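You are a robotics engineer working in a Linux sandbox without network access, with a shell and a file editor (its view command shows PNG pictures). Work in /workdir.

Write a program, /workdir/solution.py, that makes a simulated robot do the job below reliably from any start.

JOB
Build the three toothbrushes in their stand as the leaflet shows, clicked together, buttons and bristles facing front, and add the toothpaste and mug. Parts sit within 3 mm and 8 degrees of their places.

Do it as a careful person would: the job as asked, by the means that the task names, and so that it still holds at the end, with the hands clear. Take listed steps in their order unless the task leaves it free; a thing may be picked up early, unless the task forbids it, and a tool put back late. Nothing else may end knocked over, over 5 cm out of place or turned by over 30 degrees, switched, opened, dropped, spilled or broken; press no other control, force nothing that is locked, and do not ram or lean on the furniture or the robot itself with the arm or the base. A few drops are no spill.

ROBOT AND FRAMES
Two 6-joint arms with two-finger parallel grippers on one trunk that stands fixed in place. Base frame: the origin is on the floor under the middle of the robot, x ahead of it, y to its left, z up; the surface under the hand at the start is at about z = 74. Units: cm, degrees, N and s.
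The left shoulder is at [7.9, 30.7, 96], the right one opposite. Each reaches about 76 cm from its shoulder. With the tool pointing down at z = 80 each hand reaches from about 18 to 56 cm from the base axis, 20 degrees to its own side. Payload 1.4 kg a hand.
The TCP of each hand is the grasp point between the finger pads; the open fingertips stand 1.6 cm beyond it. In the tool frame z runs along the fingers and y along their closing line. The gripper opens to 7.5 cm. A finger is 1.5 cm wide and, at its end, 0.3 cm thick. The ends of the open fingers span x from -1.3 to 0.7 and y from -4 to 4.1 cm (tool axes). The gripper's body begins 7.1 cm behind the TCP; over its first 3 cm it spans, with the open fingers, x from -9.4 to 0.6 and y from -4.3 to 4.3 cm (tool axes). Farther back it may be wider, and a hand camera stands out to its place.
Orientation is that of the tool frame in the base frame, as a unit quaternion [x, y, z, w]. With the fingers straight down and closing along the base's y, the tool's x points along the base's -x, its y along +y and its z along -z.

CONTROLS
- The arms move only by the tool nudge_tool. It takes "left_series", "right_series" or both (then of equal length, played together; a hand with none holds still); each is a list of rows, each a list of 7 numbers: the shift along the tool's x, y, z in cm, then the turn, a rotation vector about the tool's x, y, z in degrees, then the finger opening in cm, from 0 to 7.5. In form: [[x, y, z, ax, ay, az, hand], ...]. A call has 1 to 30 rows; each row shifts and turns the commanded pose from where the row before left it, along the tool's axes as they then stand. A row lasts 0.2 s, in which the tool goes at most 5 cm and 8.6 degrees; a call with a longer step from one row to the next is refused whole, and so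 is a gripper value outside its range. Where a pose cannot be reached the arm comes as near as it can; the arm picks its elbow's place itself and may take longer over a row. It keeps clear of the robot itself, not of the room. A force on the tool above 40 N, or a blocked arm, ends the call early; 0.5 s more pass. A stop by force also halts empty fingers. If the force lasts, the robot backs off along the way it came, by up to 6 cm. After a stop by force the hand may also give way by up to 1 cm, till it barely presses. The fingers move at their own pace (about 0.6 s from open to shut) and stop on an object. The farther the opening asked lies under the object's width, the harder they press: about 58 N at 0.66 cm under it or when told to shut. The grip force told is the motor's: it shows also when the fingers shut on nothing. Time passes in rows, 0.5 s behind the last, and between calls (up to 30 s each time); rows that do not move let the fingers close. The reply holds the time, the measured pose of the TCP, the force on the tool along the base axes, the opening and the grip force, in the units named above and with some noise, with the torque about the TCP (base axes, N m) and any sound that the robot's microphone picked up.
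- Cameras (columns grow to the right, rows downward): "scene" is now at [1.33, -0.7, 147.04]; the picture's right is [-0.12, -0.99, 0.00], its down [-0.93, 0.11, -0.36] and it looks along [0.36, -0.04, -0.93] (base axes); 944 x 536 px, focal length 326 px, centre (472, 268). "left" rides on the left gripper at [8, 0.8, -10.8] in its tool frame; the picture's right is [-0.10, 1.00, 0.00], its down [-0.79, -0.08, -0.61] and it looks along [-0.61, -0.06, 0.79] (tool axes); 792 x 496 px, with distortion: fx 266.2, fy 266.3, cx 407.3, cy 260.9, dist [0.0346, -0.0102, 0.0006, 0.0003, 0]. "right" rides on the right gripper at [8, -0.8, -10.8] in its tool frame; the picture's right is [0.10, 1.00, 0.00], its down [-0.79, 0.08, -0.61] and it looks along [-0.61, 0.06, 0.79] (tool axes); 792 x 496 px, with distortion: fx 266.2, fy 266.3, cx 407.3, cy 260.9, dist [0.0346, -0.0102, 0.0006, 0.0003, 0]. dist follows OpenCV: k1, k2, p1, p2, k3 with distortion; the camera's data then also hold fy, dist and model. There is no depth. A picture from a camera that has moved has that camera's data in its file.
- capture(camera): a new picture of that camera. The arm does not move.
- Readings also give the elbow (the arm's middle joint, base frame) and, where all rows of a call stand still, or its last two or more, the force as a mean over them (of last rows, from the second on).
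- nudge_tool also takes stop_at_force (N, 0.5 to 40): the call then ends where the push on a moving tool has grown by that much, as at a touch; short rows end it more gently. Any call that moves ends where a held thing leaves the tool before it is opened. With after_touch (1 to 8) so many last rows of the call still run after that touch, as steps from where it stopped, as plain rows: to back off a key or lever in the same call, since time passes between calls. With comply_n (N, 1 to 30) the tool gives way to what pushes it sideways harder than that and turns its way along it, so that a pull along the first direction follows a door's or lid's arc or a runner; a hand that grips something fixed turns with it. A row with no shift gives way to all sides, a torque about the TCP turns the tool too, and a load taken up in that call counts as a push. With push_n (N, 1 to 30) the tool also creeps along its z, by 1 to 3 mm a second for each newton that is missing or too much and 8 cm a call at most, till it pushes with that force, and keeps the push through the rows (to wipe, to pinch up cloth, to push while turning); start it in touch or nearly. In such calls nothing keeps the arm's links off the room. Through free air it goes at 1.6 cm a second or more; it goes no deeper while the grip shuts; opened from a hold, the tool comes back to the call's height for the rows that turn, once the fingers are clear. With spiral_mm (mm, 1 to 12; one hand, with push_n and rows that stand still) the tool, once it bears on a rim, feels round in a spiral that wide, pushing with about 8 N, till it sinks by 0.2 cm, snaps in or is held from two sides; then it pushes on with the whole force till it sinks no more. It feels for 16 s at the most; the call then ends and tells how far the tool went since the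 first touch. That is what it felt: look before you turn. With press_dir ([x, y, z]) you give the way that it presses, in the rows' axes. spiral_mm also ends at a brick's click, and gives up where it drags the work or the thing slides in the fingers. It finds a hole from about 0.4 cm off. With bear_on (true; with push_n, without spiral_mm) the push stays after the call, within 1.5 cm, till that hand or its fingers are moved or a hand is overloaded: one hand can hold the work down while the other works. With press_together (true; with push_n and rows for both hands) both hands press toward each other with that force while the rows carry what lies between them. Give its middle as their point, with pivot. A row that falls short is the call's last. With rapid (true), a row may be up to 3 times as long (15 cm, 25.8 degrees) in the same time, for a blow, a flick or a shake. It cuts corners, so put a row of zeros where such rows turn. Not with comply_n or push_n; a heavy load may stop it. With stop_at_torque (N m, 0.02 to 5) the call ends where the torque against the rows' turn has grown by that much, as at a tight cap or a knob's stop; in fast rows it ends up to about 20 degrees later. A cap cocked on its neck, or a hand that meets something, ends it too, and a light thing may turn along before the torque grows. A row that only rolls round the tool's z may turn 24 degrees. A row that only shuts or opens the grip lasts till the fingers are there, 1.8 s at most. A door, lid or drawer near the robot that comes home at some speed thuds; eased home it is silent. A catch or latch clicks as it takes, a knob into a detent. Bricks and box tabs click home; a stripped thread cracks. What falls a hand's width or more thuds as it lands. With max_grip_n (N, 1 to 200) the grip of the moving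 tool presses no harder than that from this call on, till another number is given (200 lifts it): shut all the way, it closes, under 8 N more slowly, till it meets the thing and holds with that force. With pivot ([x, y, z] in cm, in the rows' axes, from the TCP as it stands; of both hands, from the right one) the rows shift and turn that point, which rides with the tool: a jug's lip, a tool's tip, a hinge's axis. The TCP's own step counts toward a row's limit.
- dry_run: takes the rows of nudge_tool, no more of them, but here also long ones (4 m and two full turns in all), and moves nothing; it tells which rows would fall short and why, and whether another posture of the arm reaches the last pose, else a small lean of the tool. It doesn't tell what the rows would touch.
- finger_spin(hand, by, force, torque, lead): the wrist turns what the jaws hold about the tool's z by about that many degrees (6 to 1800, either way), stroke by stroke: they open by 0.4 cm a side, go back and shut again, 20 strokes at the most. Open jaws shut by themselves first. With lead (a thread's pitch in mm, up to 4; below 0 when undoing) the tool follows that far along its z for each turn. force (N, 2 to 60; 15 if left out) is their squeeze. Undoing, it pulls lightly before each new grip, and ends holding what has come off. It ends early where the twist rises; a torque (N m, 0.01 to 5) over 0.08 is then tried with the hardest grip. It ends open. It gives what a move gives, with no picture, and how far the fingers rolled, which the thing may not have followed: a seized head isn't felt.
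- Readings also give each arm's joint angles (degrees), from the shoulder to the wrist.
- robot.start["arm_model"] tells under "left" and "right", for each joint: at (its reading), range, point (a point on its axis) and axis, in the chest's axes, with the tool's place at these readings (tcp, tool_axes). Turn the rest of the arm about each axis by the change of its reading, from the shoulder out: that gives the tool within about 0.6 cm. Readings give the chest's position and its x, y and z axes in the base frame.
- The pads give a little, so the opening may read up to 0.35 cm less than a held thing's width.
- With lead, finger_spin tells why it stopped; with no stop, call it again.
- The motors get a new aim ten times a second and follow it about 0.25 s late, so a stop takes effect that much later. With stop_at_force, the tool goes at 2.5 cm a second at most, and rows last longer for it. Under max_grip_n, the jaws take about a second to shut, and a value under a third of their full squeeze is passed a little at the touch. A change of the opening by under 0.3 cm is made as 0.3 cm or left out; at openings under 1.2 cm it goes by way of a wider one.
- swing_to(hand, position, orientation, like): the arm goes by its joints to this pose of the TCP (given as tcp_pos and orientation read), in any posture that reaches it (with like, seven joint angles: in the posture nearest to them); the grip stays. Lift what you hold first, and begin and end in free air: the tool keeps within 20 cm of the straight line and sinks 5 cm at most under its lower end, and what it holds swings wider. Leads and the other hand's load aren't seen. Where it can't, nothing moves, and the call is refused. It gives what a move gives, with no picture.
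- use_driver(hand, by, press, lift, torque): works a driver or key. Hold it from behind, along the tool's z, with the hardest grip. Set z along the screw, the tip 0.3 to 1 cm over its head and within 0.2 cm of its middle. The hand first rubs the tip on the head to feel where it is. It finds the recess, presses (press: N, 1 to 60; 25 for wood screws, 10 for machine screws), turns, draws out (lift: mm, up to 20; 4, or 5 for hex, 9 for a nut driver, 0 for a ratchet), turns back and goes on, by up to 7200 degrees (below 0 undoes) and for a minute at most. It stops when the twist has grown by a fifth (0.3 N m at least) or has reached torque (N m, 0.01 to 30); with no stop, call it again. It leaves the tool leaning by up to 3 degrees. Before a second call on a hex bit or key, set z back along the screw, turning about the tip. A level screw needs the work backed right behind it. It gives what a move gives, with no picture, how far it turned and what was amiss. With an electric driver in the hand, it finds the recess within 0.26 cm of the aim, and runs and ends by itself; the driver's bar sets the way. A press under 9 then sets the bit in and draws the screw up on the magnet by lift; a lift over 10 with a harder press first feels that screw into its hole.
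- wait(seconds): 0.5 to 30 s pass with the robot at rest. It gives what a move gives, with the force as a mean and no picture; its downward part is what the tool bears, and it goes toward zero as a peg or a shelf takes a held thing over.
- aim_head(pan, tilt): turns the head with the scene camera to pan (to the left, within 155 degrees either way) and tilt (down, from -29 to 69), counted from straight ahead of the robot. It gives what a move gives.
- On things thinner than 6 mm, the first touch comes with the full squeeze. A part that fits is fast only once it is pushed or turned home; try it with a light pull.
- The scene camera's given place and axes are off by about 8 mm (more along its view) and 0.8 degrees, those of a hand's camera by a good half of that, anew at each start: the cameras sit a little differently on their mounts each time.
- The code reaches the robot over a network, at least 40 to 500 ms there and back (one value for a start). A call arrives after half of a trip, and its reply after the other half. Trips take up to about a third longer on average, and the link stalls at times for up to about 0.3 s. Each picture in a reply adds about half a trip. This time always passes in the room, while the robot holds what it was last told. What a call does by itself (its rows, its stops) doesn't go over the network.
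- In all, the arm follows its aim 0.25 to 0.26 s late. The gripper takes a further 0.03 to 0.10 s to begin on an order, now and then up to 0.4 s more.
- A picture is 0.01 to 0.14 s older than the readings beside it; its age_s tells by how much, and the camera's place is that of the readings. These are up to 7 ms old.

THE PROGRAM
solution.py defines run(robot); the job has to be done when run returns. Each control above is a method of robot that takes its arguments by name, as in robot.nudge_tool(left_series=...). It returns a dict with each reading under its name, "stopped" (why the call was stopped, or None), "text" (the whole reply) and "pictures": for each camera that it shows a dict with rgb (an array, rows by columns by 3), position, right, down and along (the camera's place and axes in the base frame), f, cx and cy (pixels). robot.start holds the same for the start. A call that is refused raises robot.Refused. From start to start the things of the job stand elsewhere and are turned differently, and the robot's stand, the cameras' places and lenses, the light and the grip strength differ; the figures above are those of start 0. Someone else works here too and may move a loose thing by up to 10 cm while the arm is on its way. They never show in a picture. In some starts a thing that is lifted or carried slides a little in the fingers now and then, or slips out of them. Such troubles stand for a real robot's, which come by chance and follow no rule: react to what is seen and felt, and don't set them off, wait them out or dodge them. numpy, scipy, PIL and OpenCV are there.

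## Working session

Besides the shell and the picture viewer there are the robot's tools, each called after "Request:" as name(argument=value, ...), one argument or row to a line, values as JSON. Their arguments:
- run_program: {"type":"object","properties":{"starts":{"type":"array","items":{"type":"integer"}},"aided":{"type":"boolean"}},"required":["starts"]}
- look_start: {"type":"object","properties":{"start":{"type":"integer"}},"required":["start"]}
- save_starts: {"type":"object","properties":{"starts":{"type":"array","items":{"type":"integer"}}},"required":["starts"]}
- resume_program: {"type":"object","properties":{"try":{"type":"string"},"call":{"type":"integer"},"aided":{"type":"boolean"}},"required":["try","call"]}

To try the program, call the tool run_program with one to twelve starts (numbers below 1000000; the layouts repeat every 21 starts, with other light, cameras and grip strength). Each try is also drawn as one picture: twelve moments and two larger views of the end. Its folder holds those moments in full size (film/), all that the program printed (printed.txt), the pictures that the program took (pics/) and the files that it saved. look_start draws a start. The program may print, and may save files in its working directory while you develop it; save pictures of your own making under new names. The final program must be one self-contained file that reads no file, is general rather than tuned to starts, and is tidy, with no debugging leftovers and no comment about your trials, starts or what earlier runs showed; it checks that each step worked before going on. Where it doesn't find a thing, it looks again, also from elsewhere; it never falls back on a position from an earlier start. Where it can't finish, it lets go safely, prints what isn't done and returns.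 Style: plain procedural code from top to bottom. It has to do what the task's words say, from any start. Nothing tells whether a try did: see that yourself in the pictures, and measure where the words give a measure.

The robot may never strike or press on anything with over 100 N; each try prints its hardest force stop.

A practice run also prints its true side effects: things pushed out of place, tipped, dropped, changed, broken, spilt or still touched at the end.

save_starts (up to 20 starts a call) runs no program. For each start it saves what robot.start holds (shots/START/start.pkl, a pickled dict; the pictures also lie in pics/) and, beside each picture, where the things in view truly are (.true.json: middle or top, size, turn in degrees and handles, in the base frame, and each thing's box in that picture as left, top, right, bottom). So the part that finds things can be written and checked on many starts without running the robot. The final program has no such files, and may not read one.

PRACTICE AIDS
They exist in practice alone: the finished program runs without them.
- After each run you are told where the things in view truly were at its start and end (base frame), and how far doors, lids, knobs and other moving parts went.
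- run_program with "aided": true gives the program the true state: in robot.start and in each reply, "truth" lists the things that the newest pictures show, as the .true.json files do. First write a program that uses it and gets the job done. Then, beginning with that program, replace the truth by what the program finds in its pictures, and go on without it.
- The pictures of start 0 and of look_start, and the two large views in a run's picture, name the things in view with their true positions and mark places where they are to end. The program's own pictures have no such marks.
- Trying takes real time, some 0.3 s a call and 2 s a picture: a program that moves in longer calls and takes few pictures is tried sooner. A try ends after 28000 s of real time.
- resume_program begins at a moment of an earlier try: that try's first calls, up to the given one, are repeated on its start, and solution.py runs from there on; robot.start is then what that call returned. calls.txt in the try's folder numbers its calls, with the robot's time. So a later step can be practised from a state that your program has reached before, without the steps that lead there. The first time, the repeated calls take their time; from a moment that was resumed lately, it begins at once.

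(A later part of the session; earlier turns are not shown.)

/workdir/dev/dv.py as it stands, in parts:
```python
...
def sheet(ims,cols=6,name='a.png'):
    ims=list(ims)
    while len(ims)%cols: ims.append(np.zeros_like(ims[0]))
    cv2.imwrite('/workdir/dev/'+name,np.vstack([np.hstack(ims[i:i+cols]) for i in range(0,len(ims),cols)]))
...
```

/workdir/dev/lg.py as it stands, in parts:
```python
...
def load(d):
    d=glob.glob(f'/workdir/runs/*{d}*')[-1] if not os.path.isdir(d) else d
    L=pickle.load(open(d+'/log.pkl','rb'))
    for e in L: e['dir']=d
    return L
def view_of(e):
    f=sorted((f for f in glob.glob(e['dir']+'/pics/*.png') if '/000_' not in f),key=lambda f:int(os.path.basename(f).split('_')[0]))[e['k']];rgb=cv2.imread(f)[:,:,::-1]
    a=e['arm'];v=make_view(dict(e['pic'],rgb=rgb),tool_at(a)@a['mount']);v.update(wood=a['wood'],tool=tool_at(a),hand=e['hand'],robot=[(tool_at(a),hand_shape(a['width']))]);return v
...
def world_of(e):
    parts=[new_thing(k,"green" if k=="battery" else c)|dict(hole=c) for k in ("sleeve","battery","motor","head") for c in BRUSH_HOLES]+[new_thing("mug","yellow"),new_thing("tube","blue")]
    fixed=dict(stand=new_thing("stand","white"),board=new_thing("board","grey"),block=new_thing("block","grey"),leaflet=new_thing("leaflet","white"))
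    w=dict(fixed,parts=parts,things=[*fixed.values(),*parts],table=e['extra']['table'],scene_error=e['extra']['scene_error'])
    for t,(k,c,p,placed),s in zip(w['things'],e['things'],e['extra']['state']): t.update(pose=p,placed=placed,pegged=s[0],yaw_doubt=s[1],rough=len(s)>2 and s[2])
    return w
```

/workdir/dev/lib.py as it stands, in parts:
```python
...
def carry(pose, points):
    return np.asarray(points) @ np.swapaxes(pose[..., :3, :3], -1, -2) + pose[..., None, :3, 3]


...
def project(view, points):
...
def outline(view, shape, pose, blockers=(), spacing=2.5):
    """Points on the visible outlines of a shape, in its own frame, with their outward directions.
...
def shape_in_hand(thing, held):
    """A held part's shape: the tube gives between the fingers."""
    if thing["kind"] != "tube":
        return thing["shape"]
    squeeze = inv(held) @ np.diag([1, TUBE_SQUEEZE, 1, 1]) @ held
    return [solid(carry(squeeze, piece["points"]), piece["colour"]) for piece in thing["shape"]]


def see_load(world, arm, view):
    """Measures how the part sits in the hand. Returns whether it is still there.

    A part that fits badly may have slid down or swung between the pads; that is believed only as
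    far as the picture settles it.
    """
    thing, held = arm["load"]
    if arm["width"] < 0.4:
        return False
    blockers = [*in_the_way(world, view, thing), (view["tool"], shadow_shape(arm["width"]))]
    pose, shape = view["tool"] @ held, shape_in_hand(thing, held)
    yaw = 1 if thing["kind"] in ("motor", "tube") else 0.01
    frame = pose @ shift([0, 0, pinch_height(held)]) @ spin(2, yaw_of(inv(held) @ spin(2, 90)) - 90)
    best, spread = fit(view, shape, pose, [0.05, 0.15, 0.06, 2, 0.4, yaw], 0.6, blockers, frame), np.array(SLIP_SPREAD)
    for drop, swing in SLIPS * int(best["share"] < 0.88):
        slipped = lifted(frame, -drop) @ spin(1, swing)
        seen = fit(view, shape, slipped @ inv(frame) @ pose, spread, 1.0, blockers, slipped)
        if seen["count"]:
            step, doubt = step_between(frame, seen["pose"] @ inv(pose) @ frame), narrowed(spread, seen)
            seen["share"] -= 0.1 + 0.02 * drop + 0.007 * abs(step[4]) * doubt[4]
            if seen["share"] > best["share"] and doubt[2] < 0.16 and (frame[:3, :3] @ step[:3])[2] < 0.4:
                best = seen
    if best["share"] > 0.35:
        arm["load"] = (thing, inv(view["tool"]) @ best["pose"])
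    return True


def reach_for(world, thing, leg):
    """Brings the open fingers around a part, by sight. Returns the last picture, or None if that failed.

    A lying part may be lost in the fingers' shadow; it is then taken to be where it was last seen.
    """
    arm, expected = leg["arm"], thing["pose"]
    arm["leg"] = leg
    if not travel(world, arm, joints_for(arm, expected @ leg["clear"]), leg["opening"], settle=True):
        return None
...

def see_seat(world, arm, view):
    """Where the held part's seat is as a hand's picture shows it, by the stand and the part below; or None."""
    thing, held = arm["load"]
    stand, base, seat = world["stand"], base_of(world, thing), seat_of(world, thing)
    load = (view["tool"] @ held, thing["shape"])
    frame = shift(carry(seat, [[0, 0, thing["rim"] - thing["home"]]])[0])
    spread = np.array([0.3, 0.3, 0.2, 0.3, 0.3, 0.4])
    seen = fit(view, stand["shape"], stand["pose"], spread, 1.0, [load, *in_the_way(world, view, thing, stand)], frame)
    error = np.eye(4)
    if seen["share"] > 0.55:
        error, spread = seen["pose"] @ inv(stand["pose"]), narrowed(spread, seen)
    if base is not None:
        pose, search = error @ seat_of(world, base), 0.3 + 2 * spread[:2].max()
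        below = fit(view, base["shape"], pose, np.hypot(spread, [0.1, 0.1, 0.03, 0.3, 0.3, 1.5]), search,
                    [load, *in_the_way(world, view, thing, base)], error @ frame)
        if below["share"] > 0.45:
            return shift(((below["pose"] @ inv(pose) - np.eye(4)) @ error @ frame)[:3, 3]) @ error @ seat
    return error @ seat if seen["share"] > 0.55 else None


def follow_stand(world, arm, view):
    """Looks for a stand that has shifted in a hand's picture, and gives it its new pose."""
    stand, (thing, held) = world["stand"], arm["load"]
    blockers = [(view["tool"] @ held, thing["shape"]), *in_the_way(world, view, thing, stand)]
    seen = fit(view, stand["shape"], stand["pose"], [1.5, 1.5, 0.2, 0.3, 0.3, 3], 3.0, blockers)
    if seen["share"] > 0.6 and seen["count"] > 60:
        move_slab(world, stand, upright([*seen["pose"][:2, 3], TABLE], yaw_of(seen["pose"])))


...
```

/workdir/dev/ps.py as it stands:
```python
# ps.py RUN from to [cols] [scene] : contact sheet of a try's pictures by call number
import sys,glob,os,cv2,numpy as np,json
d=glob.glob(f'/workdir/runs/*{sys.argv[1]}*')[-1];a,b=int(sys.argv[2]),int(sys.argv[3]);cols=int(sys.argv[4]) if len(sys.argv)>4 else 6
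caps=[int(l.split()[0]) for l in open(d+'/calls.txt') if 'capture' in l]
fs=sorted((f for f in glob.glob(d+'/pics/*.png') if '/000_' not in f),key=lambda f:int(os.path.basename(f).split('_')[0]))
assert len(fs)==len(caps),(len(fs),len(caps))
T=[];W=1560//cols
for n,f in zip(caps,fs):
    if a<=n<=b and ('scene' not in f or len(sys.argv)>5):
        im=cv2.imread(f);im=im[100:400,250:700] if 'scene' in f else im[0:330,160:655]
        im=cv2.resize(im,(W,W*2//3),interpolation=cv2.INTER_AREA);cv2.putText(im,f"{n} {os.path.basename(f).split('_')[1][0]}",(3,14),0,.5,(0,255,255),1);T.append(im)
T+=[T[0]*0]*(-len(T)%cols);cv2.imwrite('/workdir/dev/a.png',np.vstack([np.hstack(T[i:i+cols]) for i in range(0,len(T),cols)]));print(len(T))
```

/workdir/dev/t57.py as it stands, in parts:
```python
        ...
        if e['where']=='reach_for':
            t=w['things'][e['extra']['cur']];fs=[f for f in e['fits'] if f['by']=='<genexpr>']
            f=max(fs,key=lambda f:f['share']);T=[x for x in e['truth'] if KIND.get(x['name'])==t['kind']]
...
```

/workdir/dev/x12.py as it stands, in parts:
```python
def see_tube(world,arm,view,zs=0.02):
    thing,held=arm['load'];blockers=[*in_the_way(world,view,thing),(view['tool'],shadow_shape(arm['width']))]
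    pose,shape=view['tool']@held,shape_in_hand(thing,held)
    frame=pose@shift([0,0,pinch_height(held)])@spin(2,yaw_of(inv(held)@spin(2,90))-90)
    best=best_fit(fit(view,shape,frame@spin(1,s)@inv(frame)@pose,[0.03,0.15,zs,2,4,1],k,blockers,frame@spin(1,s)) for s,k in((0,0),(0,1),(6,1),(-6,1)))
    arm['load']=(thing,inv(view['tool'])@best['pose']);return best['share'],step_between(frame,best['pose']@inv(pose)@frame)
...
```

```bash
cd /workdir/dev; grep -n '^==' /workdir/runs/042_start151/notes.txt | tail -4; cat dv.py | head -40; cat > t95.py <<'E'
from lg import *
import sys
L=load(sys.argv[1]);ids=[int(x) for x in sys.argv[2:]]
T=[]
for i in ids:
    e=L[i];v=view_of(e);w=world_of(e);t=w['parts'][-1]
    fs=[f for f in e['fits'] if f['by'] in('<genexpr>','see_load','see_tube')];best=max(fs,key=lambda f:f['share'])
    st=[f for f in e['fits'] if f['by']=='see_seat'][0]
    P=best['pose'];c=project(v,carry(P,[[0,0,3]]))[0];K=4;x0,y0=int(c[0]-48),max(int(c[1]-60),0)
    im=np.ascontiguousarray(v['rgb'][y0:y0+130,x0:x0+96,::-1].astype(np.uint8));im=cv2.resize(im,None,fx=K,fy=K,interpolation=cv2.INTER_CUBIC);raw=im.copy()
    sh=shape_in_hand(t,inv(v['tool'])@P)
    for shape,pose,bl,col in((sh,P,[],(0,0,255)),(w['stand']['shape'],st['pose'],[(P,sh)],(0,200,0))):
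        for p in outline(v,shape,pose,bl)['pixels']: cv2.circle(im,tuple(((p-[x0,y0]+.5)*K).astype(int).tolist()),1,col,-1)
    cv2.putText(im,f"{i} {e['n']}",(3,14),0,.5,(0,255,255),1)
    T.append(np.vstack([raw,im]))
cv2.imwrite('a.png',np.hstack(T))
E
python3 t95.py 043_start151 1 2 7 8
```

```text
257:== mug.y left head -15 pitch 20 cost 0.0   call 418
273:== tube.b left head -45 pitch 30 cost 4.4   call 439
293:== tube.b left head -45 pitch 20 cost 7.3   call 464
310:== tube.b left head -45 pitch 30 cost 9.7   call 487
import pickle,glob,json,sys,time
from lib import *
np.set_printoptions(precision=2,suppress=True,linewidth=220)
def draw(view,results,pad=20,size=330,tag=''):
    px=np.concatenate([r['line']['pixels'] for r in results if 'line' in r]) if any('line' in r for r in results) else np.array([[300,200],[500,300]])
    c=(px.min(0)+px.max(0))/2;half=(px.max(0)-px.min(0)).max()/2+pad;k=size/2/half
    g=(np.stack(np.meshgrid(np.arange(size),np.arange(size)),-1)-size/2)/k+c
    im=np.ascontiguousarray(cv2.remap(view['rgb'],g.astype(np.float32),None,cv2.INTER_CUBIC).clip(0,255).astype(np.uint8)[:,:,::-1])
    for r in results:
        if 'line' not in r: continue
        for u,f in zip(r['line']['pixels'],r['found']): cv2.circle(im,tuple((((u-c)*k+size/2)*16).astype(int)),12,(0,255,0) if f else (0,0,255),-1,cv2.LINE_AA,4)
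    cv2.putText(im,tag,(3,13),0,.45,(255,255,0),1);return im
def sheet(ims,cols=6,name='a.png'):
    ims=list(ims)
    while len(ims)%cols: ims.append(np.zeros_like(ims[0]))
    cv2.imwrite('/workdir/dev/'+name,np.vstack([np.hstack(ims[i:i+cols]) for i in range(0,len(ims),cols)]))
KIND={'battery sleeve':'sleeve','toothbrush battery':'battery','motor unit':'motor','brush head':'head','toothpaste tube':'tube','tooth mug':'mug','peg board':'board','cell block':'block','toothbrush stand':'stand'}
def tpose(t): return upright([*t['centre'][:2],t['foot_top_z'][0]],t['yaw'])
```

View /workdir/dev/a.png

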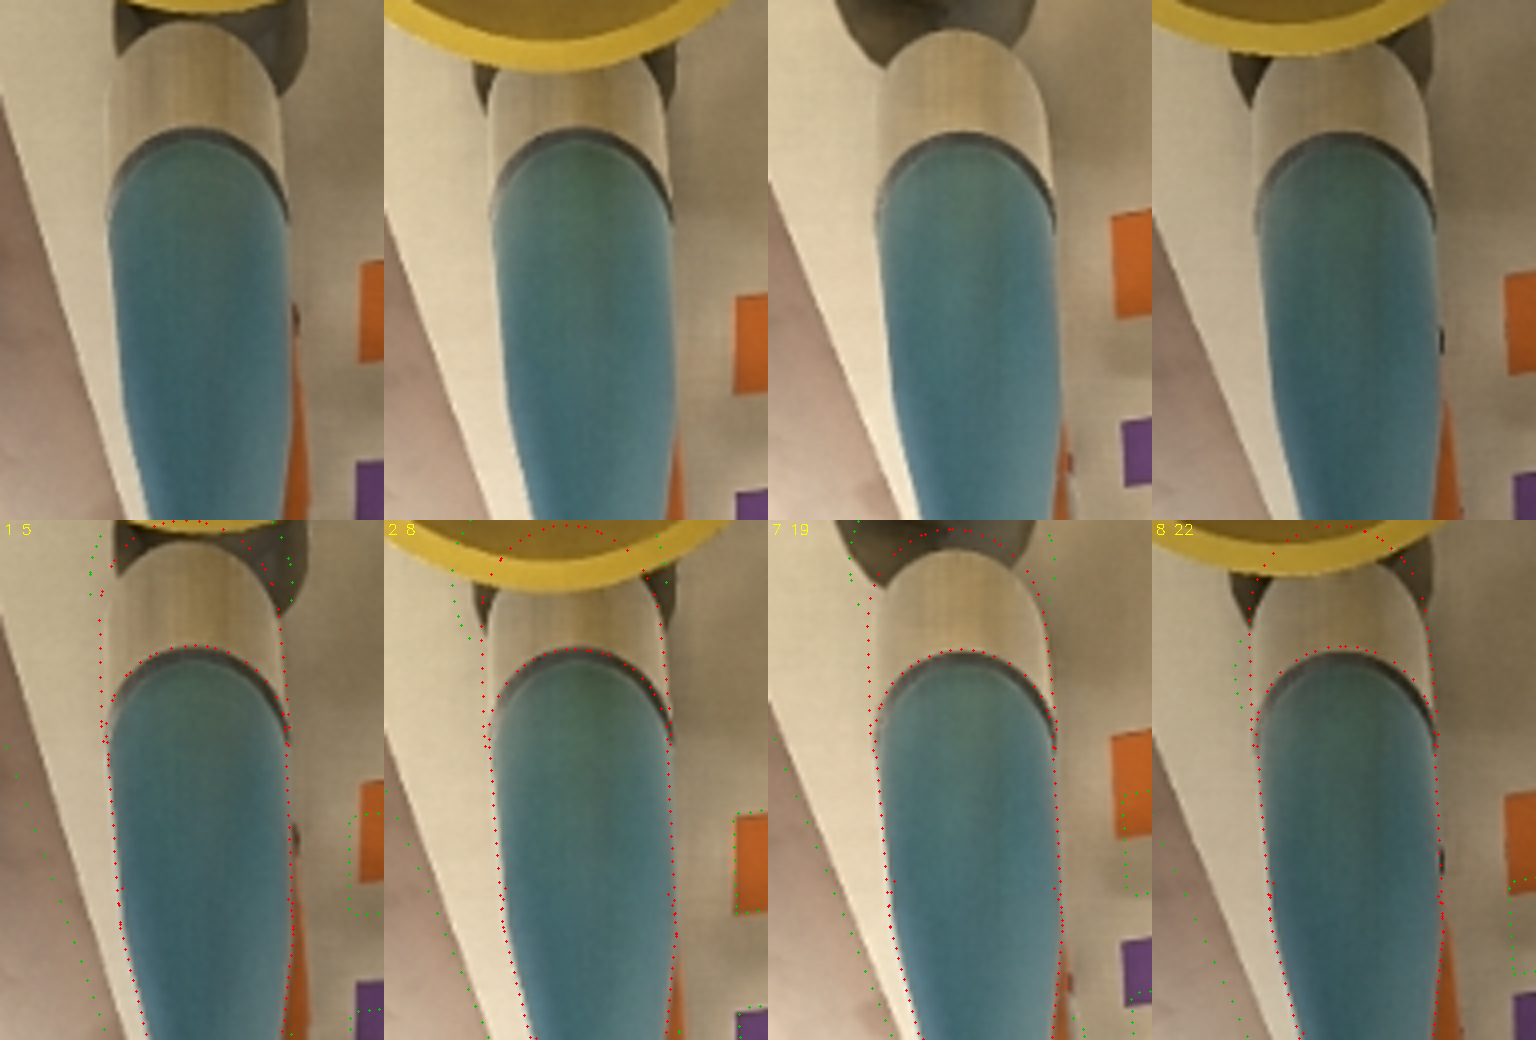

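```bash
cd /workdir/dev; ls /workdir/runs | awk -F_ '{print $1}' | uniq -c | tail -14; for d in /workdir/runs/0[34]*; do [ -f $d/log.pkl ] && echo -n "$(basename $d) "; done; echo; cat > t96.py <<'E'
from lg import *
import sys
T=[];K=3
for d in sys.argv[2:]:
    L=load(d)
    if sys.argv[1]=='pick': es=[e for e in L if e['extra']['cur']==17 and e['where']=='reach_for'][-1:]
    else: es=[e for e in L if e['extra']['cur']==17 and e['where']=='line_up'][1:2]
    for e in es:
        v=view_of(e);w=world_of(e);t=w['parts'][-1]
        fs=[f for f in e['fits'] if f['by'] not in('see_seat','follow_stand')];best=max(fs,key=lambda f:f['share']) if sys.argv[1]=='pick' else fs[0]
        P=best['pose'];c=project(v,carry(P,[[0,0,2.5]]))[0];x0,y0=int(c[0]-43),max(int(c[1]-55),0)
        im=np.ascontiguousarray(v['rgb'][y0:y0+86,x0:x0+86,::-1].astype(np.uint8));im=cv2.resize(im,None,fx=K,fy=K,interpolation=cv2.INTER_CUBIC);raw=im.copy()
        sh=shape_in_hand(t,inv(v['tool'])@P) if e['load'] else t['shape']
        for p in outline(v,sh,P,[])['pixels']: cv2.circle(im,tuple(((p-[x0,y0]+.5)*K).astype(int).tolist()),1,(0,0,255),-1)
        cv2.putText(im,f"{d} {best['share']:.2f}",(3,14),0,.45,(0,255,255),1)
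        T.append(np.vstack([raw,im]))
sheet(T,6)
E
python3 t96.py pick $(cd /workdir/runs; for d in 040* 042*; do echo $d; done | head -12)
```

```text
      1 030
      1 031
      1 032
      1 033
     12 034
      1 035
      8 036
     12 037
      8 038
     12 039
     10 040
     12 041
      4 042
      1 043
031_start85 032_start85 033_start85 034_start100 034_start101 034_start104 034_start88 034_start89 034_start90 034_start91 034_start92 034_start93 034_start94 034_start95 034_start97 035_start104 036_start100 036_start102 036_start104 036_start90 036_start96 036_start97 036_start98 036_start99 037_start103 037_start105 037_start106 037_start107 037_start108 037_start109 037_start110 037_start111 037_start112 037_start113 037_start114 037_start90 038_start115 038_start116 038_start117 038_start118 038_start119 038_start120 038_start121 038_start122 039_start119 039_start121 039_start122 039_start123 039_start124 039_start125 039_start126 039_start127 039_start128 039_start129 039_start130 039_start131 040_start121 040_start132 040_start133 040_start134 040_start135 040_start136 040_start137 040_start138 040_start139 040_start140 042_start141 042_start143 042_start146 042_start151 043_start151 
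```

View /workdir/dev/a.png

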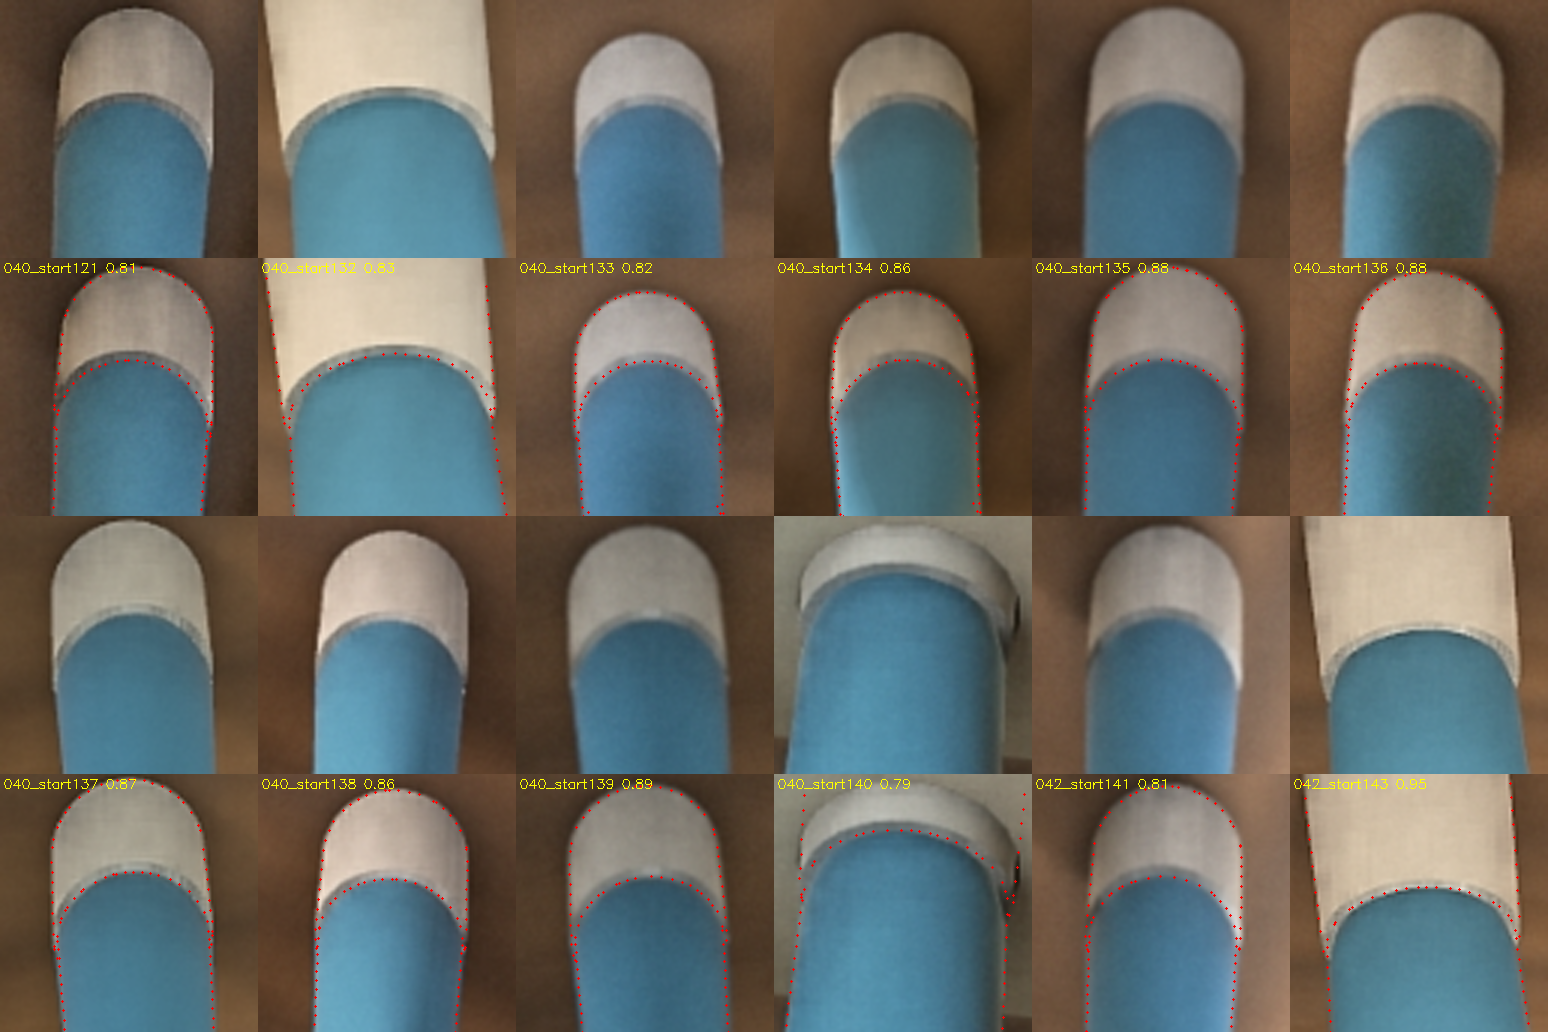

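```bash
cd /workdir/dev; python3 t96.py line $(cd /workdir/runs; for d in 040* 042*; do echo $d; done | head -13); grep -i -A6 'side effect\|broken' /workdir/runs/041_start141/*.txt | head -20; ls /workdir/runs/041_start141
```

```text
calls.txt
film
film.png
pics
printed.txt
solution.py
```

View /workdir/dev/a.png

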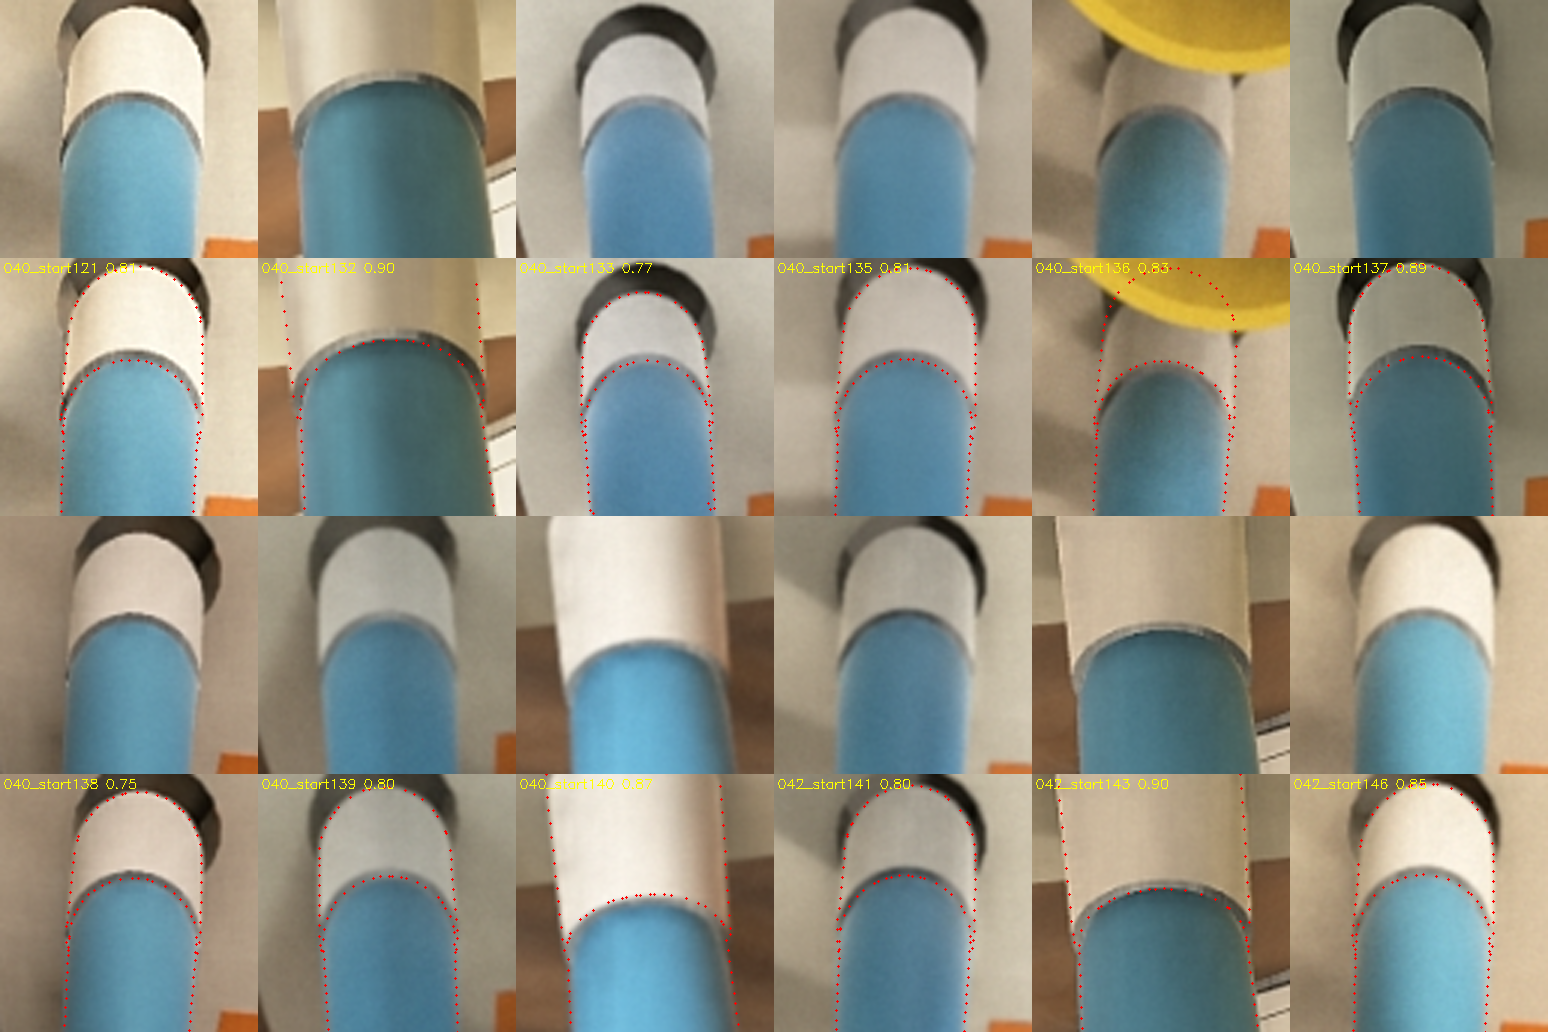

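```bash
cd /workdir/dev; wc -l /workdir/runs/041_start141/calls.txt; grep -n 'max_grip_n' /workdir/runs/041_start141/calls.txt | tail -12 | cut -c1-160; sed -n '/== tube/,$p' /workdir/runs/042_start141/notes.txt | cut -c1-200 | head -40
```

```text
557 /workdir/runs/041_start141/calls.txt
== tube.b left head -27 pitch 20 cost 7.0  relay [32.  6.] tilt 0 call 364
  see 369 True 0.87 0.87 0.87 [0.14 0.1  0.   0.02] |true [-0.15 -0.05 -0.  ] z74.0 t0 y0
  see 371 True 0.88 0.89 0.88 [-0.   -0.02  0.01  0.01] |true [-0.14 -0.02 -0.01] z74.0 t0 y0
  grip 372 1.27 14.7
  load 374 w 1.27 0.94 foot [ 0.07 -0.    0.03] rot [ 0.11 -0.26  0.43] |true [-0.18 -0.08 -0.03] z76.3 t1 y-1
  route 375 3.5 top 20.4 gaps [1.41 1.08 1.08]
  load 378 w 1.27 0.93 foot [ 0.01 -0.    0.01] rot [ 0.09 -0.01  0.34] |true [-0.05  0.27  0.18] z76.0 t0 y-1
  SINK 380 short [ 0.17 -0.03  0.13]
  END True placed False
== tube.b right head 90 pitch 30 cost 0.6   call 383
  route 383 3.5 top 27.6 gaps [0.82 0.82 4.93]
  see 389 True 0.84 0.83 0.84 [-0.23  0.21  0.    0.27] |true [-0.05 -0.17 -0.  ] z74.0 t0 y-1
  see 391 True 0.81 0.81 0.81 [-0.01 -0.02  0.    1.78] |true [-0.04 -0.15 -0.  ] z74.0 t0 y-3
  grip 392 1.12 16.8
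  load 394 w 1.12 0.78 0.84 0.79 0.81 0.78 0.78 0.81 0.32 0.53 0.38 0.52 foot [0.11 0.04 0.01] rot [ 0.17 -0.5   0.12] |true [-0.02 -0.07  0.01] z76.1 t2 y-3
  route 395 3.5 top 17.8 gaps [1.27 1.18 1.18]
  load 398 w 1.12 0.76 0.76 0.77 0.77 0.73 0.34 0.80 0.34 0.57 0.41 0.59 foot [-0.01  0.    0.02] rot [ 0.03  0.16 -0.01] |true [-0.08 -0.16 -0.05] z79.2 t0 y-4
  seat 1.00 base [0.09 0.18] foot [-0.01  0.1   2.42]
  load 400 w 1.12 0.80 0.81 0.80 0.80 0.80 0.37 0.81 0.41 0.69 0.38 0.67 foot [-0.   -0.01  0.01] rot [0.02 0.06 0.18] |true [ 0.02 -0.31 -0.14] z77.3 t1 y-4
  seat 1.00 base [-0.    0.36] foot [0.14 0.02 0.6 ]
  SINK 402 aim [ 0.33 -0.03 -0.96] from [0.39 0.01 0.86] end [ 0.21 -0.   -1.1 ] 
  SINK 403 0.5 aim [ 0.29 -0.02 -2.06] from [ 0.21 -0.   -1.1 ] end [ 0.3  -0.12 -1.92] 
  see 406 True 0.77 0.59 0.59 [ 0.01  0.05 -0.07 -1.22] |true [-0.01 -0.05  0.07] z74.8 t0 y-2
  home 406
  END True placed True
== mug.y left head -45 pitch 20 cost 0.1   call 407
  route 408 3.5 top 27.5 gaps [5.1  0.66 1.59]
  see 411 True 0.82 0.82 0.84 [ 0.14 -0.    0.01  0.  ] |true [-0.23  0.1  -0.06] z74.0 t0
  see 413 True 0.73 0.73 0.72 [-0.03  0.09  0.09  0.  ] |true [-0.2   0.01 -0.15] z74.0 t0
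  grip 414 5.47 22.4
  load 416 w 5.47 0.96 foot [-0.09 -0.02 -0.09] rot [-0.1  -0.03  0.  ] |true [-0.17 -0.05 -0.14] z76.2 t1
  route 417 3.5 top 24.0 gaps [1.27 0.98 0.98]
  load 421 w 5.47 0.94 foot [-0.01  0.01  0.02] rot [ 0.06 -0.1   0.  ] |true [-0.24  0.05 -0.23] z78.6 t0
  seat 0.96 base [0.14 0.06] foot [ 0.08 -0.3   1.67]
  load 423 w 5.46 0.91 foot [-0.01  0.    0.01] rot [ 0.02 -0.05 -0.  ] |true [-0.23  0.14 -0.21] z78.1 t0
  seat 1.00 base [ 0.14 -0.04] foot [0.07 0.21 1.21]
  SINK 425 1.5 aim [-0.01  0.11 -0.03] from [0.02 0.12 1.08] end [-0.07  0.11 -0.47] 
  SINK 426 1.5 aim [-0.01  0.12 -0.77] from [-0.07  0.11 -0.47] end [-0.16  0.06 -0.99] 
  SINK 427 1.5 aim [-0.02  0.12 -1.29] from [-0.16  0.06 -0.99] end [-0.09  0.05 -1.81] 
  SINK 428 0.5 aim [-0.04  0.1  -1.83] from [-0.09  0.05 -1.81] end [-0.03  0.12 -1.68] 
```

```bash
cd /workdir/dev; sed -n '385,400p' /workdir/runs/041_start141/calls.txt | cut -c1-170; python3 ps.py 041_start141 385 500 8
```

```text
385 884.9 s swing_to
386 888.9 s nudge_tool
387 889.0 s capture
388 889.4 s capture
389 892.7 s nudge_tool
390 892.8 s capture
391 897.1 s nudge_tool
392 897.2 s capture
393 901.6 s capture
394 909.0 s nudge_tool
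395 909.1 s capture
396 912.9 s nudge_tool
397 913.0 s capture
398 916.3 s nudge_tool
399 916.4 s capture
400 918.8 s nudge_tool
32
```

View /workdir/dev/a.png

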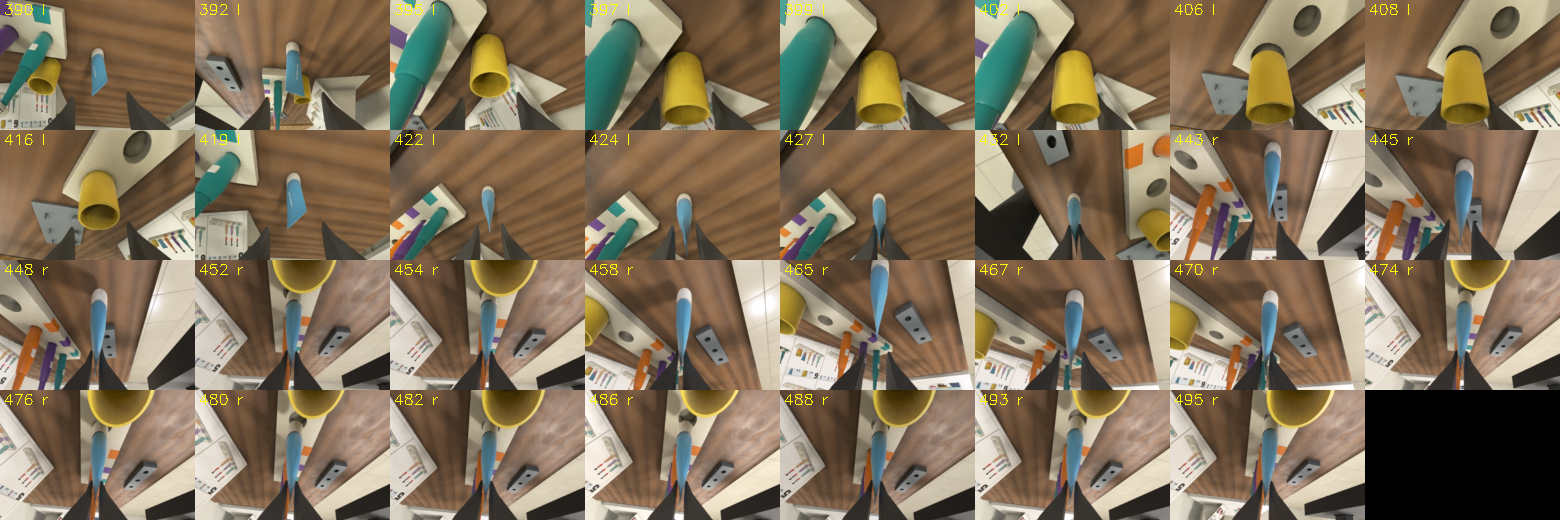

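```bash
cd /workdir/dev; cat t90.py | head -30; cat ed.py; cat n2.sh; cat src/70_sight.py
```

```text
# t90.py RUN CALL kind.h : plan diagnostics for a fallen part at the state after that call
from lg import *
def state(run,n):
    L=load(run);e=([e for e in L if e['n']>n] or [L[-1]])[0];w=world_of(e)
    w['arms']=[dict([x for x in L if x['hand']==h and x['n']<=e['n']][-1]['arm'],ready=True,load=None) for h in SIDE]
    return w,e
def part(w,s): k,h=s.split('.');return [p for p in w['parts'] if p['kind']==k and p.get('hole',p['colour'])[0]==h][0]
if __name__=='__main__':
    w,e=state(sys.argv[1],int(sys.argv[2]));t=part(w,sys.argv[3])
    print('at',e['n'],middle_of(t),tilt_of(t['pose']),'axis',t['pose'][:3,2])
    for o in others(w,t):
        g=gap_to(o,carry(t['pose'],np.outer(np.linspace(0,SIZES[t['kind']][2],5),[0,0,1])))
        if g.min()<9: print('  ',o['kind'],o.get('hole'),o['pose'][:3,3],round(yaw_of(o['pose'])),g)
    g=lying_grips(w,t) if lies(t) else standing_grips(t);c=take_costs(w,t,g);print('finite takes',np.isfinite(c).sum(1),'min',c.min(1))
    for a in w['arms']:
        tools=t['pose']@g['tool'];q=[joints_for(a,x) for x in (tools,lifted(tools,LIFT),t['pose']@g['clear'])]
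        room=joint_room(np.array(q)).min(0);ok=room>3;print(a['hand'],'room ok',ok.sum(),'best room',room.max().round(1))
        if ok.any():
            gs=[np.minimum(clearance(a,q[0][[k]],hand_balls(g['opening'][k]),others(w,t)),clearance(a,q[2][[k]],hand_balls(g['opening'][k]),others(w,t))-.4).min() for k in np.flatnonzero(ok)]
            print('   best gaps',np.sort(gs)[::-1][:6])
    l=plan_leg(w,t);print(l and (l['arm']['hand'],l['cost'],l['goal'][:3,3]))
def sub(f,old,new):
    f='/workdir/dev/src/'+[x for x in __import__('os').listdir('/workdir/dev/src') if x.startswith(f)][0]
    s=open(f).read();assert s.count(old)==1,(f,old,s.count(old));open(f,'w').write(s.replace(old,new))
def redef(f,name,new):
    import re
    f='/workdir/dev/src/'+[x for x in __import__('os').listdir('/workdir/dev/src') if x.startswith(f)][0]
    s=open(f).read();a=s.index(f'def {name}(');m=re.search(r'\n\n\n(def |# ---)',s[a:]);b=a+m.start() if m else len(s)
    open(f,'w').write(s[:a]+new.strip('\n')+(s[b:] if m else '\n'))
#!/bin/bash
for d in /workdir/runs/$1*; do echo "--- $(basename $d)"; awk '/^==/{h=$0;next} /TEXT.*snap.\]/{next} /TEXT.*arm was blocked/{next} /^real/{next} /askew/{next} /  turn/{next} /TURN.*doubt [12]/{next} /TEXT|GONE|RELOC|FAILED|SEARCH|real|None|DROP|INSP|TURN|STALL|NOT HOME|FOLLOW|Error|ROUTE|CANNOT|ASIDE|PRESS False|EARLY|broke|TWIST|STUCK/{if(h!="")print h; h=""; print}' $d/notes.txt | cut -c1-${2:-140} | head -${3:-25}; done
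# ---------------------------------------------------------------- the hands' cameras

def travel(world, arm, goal, opening=None, settle=False):
    """Moves to a set of joint readings, around whatever is in the way. Returns whether it got there.

    The arm slows down near things, and settles before it enters a narrow place. After a stop it
    tries a way with more room.
    """
    opening = arm["opening"] if opening is None else opening
    for wanted in (3.5, 6, 9):
        if arm["load"] and arm["width"] < 0.4:
            break
        if arm["adrift"]:
            anchor(arm)
        way, gaps = route(world, arm, goal, opening, wanted)
        strides = np.clip(minimum_filter1d(gaps, 5), 1, 3 if arm["load"] else 4)
        halt = np.flatnonzero(gaps > 2.5).max(initial=0) * (gaps[-1] < 1.5)
        if halt and not glide(arm, way[:halt], strides[:halt], opening, True):
            continue
        if glide(arm, way[halt:], strides[halt:], opening, settle):
            return True
    return False


def make_room(world, working=None):
    """Parks the arms, but for one that is to work."""
    for arm in world["arms"]:
        if arm is not working and abs(arm["joints"] - PARKED[arm["hand"]]).max() > 4:
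            travel(world, arm, PARKED[arm["hand"]])


def look(arm):
    """A picture of a hand's camera, placed by the arm's model."""
    picture = arm["robot"].capture(camera=arm["hand"])["pictures"][arm["hand"]]
    arm["joints"] = solve_joints(arm["hand"], camera_pose(picture) @ inv(arm["told_mount"]))
    view = make_view(picture, tool_at(arm) @ arm["mount"])
    view.update(hand=arm["hand"], wood=arm["wood"], tool=tool_at(arm), robot=[(tool_at(arm), hand_shape(arm["width"]))])
    return view


def camera_spread(arm, joints):
    """How unsure the model leaves the camera's pose, along the camera's axes."""
    camera = tool_at(arm, joints) @ arm["mount"]
    rows = slopes(lambda model: step_between(camera, tool_at(arm, joints, model) @ arm["mount"]), arm["model"])[1]
    return np.sqrt(((rows @ arm["doubt"]) * rows).sum(-1))


def see_stand(world, arm, view):
    """Fits the stand to a hand's picture. Each good fit is kept for the arm's model."""
    stand = world["stand"]
    blockers = in_the_way(world, view, stand, world["block"], world["leaflet"])
    spread = 1.5 * camera_spread(arm, arm["joints"]) + np.repeat([0.3, 0.5], 3)
    search = spread[:2].max() + np.radians(spread[3:5].max()) * norm(stand["pose"][:3, 3] - view["pose"][:3, 3])
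    best = dict(share=0)
    for depth, roll in ((0, 0), (0, 1), (0, -1), (1, 0), (-1, 0), (1, 1), (-1, -1), (1, -1), (-1, 1)):
        guess = view["pose"] @ motion(spread * [0, 0, depth, 0, 0, roll]) @ inv(view["pose"]) @ stand["pose"]
        best = best_fit([best, fit(view, stand["shape"], guess, spread, search, blockers, view["pose"])])
        if best["share"] > 0.72:
            break
    if best["share"] < 0.5 or best["count"] < 40:
        return None
    scatter = inv(best["firm"] + np.diag(0.1 / spread ** 2)) + np.diag(np.repeat([0.06, 0.12], 3) ** 2)
    camera = stand["pose"] @ inv(best["pose"]) @ view["pose"]
    arm["sights"].append((arm["joints"], camera, np.linalg.cholesky(inv(scatter)).T))
    return best["pose"]


def refit_model(arm):
    """Fits the arm's errors to all the pictures of the stand that its camera has taken."""
    joints, cameras, weights = map(np.array, zip(*arm["sights"]))

    def misses(model):
        steps = step_between(cameras, tool_at(arm, joints, model) @ arm["mount"])
        return np.r_[np.einsum("nij,nj->ni", weights, steps).ravel(), model / MODEL_SPREAD]

    solution = least_squares(misses, arm["model"], loss="soft_l1", f_scale=2)
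    arm["model"], arm["doubt"] = solution.x, inv(solution.jac.T @ solution.jac)


def refit_mount(arm, views):
    """Finds where the camera sits on the hand, from the fingers in its pictures."""
    for search in (1.3, 0):
        firm, pull = np.diag([6.0] * 3), 6.0 * (arm["mount"] - arm["told_mount"])[:3, 3]
        for view in views:
            seen = fit(dict(view, pose=arm["mount"]), view["robot"][0][1], np.eye(4), [1] * 3 + [0.001] * 3, search)
            if seen["share"] > 0.7:
                firm, pull = firm + seen["firm"][:3, :3], pull + seen["firm"][:3, :3] @ seen["pose"][:3, 3]
        arm["mount"] = shift(-np.linalg.solve(firm, pull)) @ arm["mount"]


def outlooks(arm, target, points):
    """Joint readings, over the arm's part of the table, at which its camera has the points in view."""
    side = SIDE[arm["hand"]]
    heading, reach, height, turn, pitch = np.reshape(np.meshgrid(
        range(-60, 21, 16), (26, 34, 42, 50, 58), (88, 94, 100, 106), (-40, -20, 0, 20, 40), (0, 15, 30, 45)), (5, -1))
    angle = np.radians(side * heading)
    places = np.c_[ARM_BASE[arm["hand"]][:2] + reach[:, None] * np.c_[np.cos(angle), np.sin(angle)], height]
    tools = hand_pose(places, np.degrees(np.arctan2(*(target[:2] - places[:, :2]).T[::-1])) + turn, pitch)
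    local = carry(inv(tools @ arm["mount"]), points)
    across, down = np.moveaxis(local[..., :2] / np.maximum(local[..., 2:], 0.01), -1, 0)
    in_view = (abs(across) < 1.2) & (down > -0.8) & (down < -0.05 + 0.3 * np.maximum(abs(across) - 0.3, 0))
    joints = joints_for(arm, tools)
    chosen = (joint_room(joints) > 12) & (abs(joints[:, 0]) < 62) & (in_view.mean(1) > 0.75)
    return joints[chosen], norm(local[chosen], axis=-1).mean(1)


def calibrate(world, arm):
    """Looks at the stand from several sides, to learn where this arm's hand and camera truly are."""
    stand, views, woods = world["stand"]["pose"], [], []
    points = carry(stand, box(np.linspace(-16, 16, 5), (-4, 4), (STAND_TOP,)))
    for number in range(12):
        joints, distances = outlooks(arm, stand[:3, 3], points)
        spread = camera_spread(arm, joints)
        doubt = norm(spread * np.repeat([1, 0.25], 3), axis=1)
        spare = clearance(arm, joints, hand_balls(7.5), others(world)).min(1) - 2.5 - 1.5 * doubt
        worth = np.log(doubt) - distances / (50 if arm["sights"] else 10) + 3 * np.minimum(spare, 0)
        for view in views:
            worth -= np.exp(-(norm(joints - view["joints"], axis=1) / 25) ** 2)
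        travel(world, arm, joints[worth.argmax()], (5.5, 2.5)[number % 2])
        view = look(arm)
        woods.append(wood_colour(view))
        view["joints"], view["wood"] = arm["joints"], np.nanmedian(woods, axis=0)
        arm["wood"] = view["wood"]
        views.append(view)
        if see_stand(world, arm, view) is not None:
            refit_model(arm)
        if len(arm["sights"]) >= 7:
            break
    if len(arm["sights"]) >= 4:
        refit_mount(arm, views)
        refit_model(arm)
        arm["ready"] = True
```

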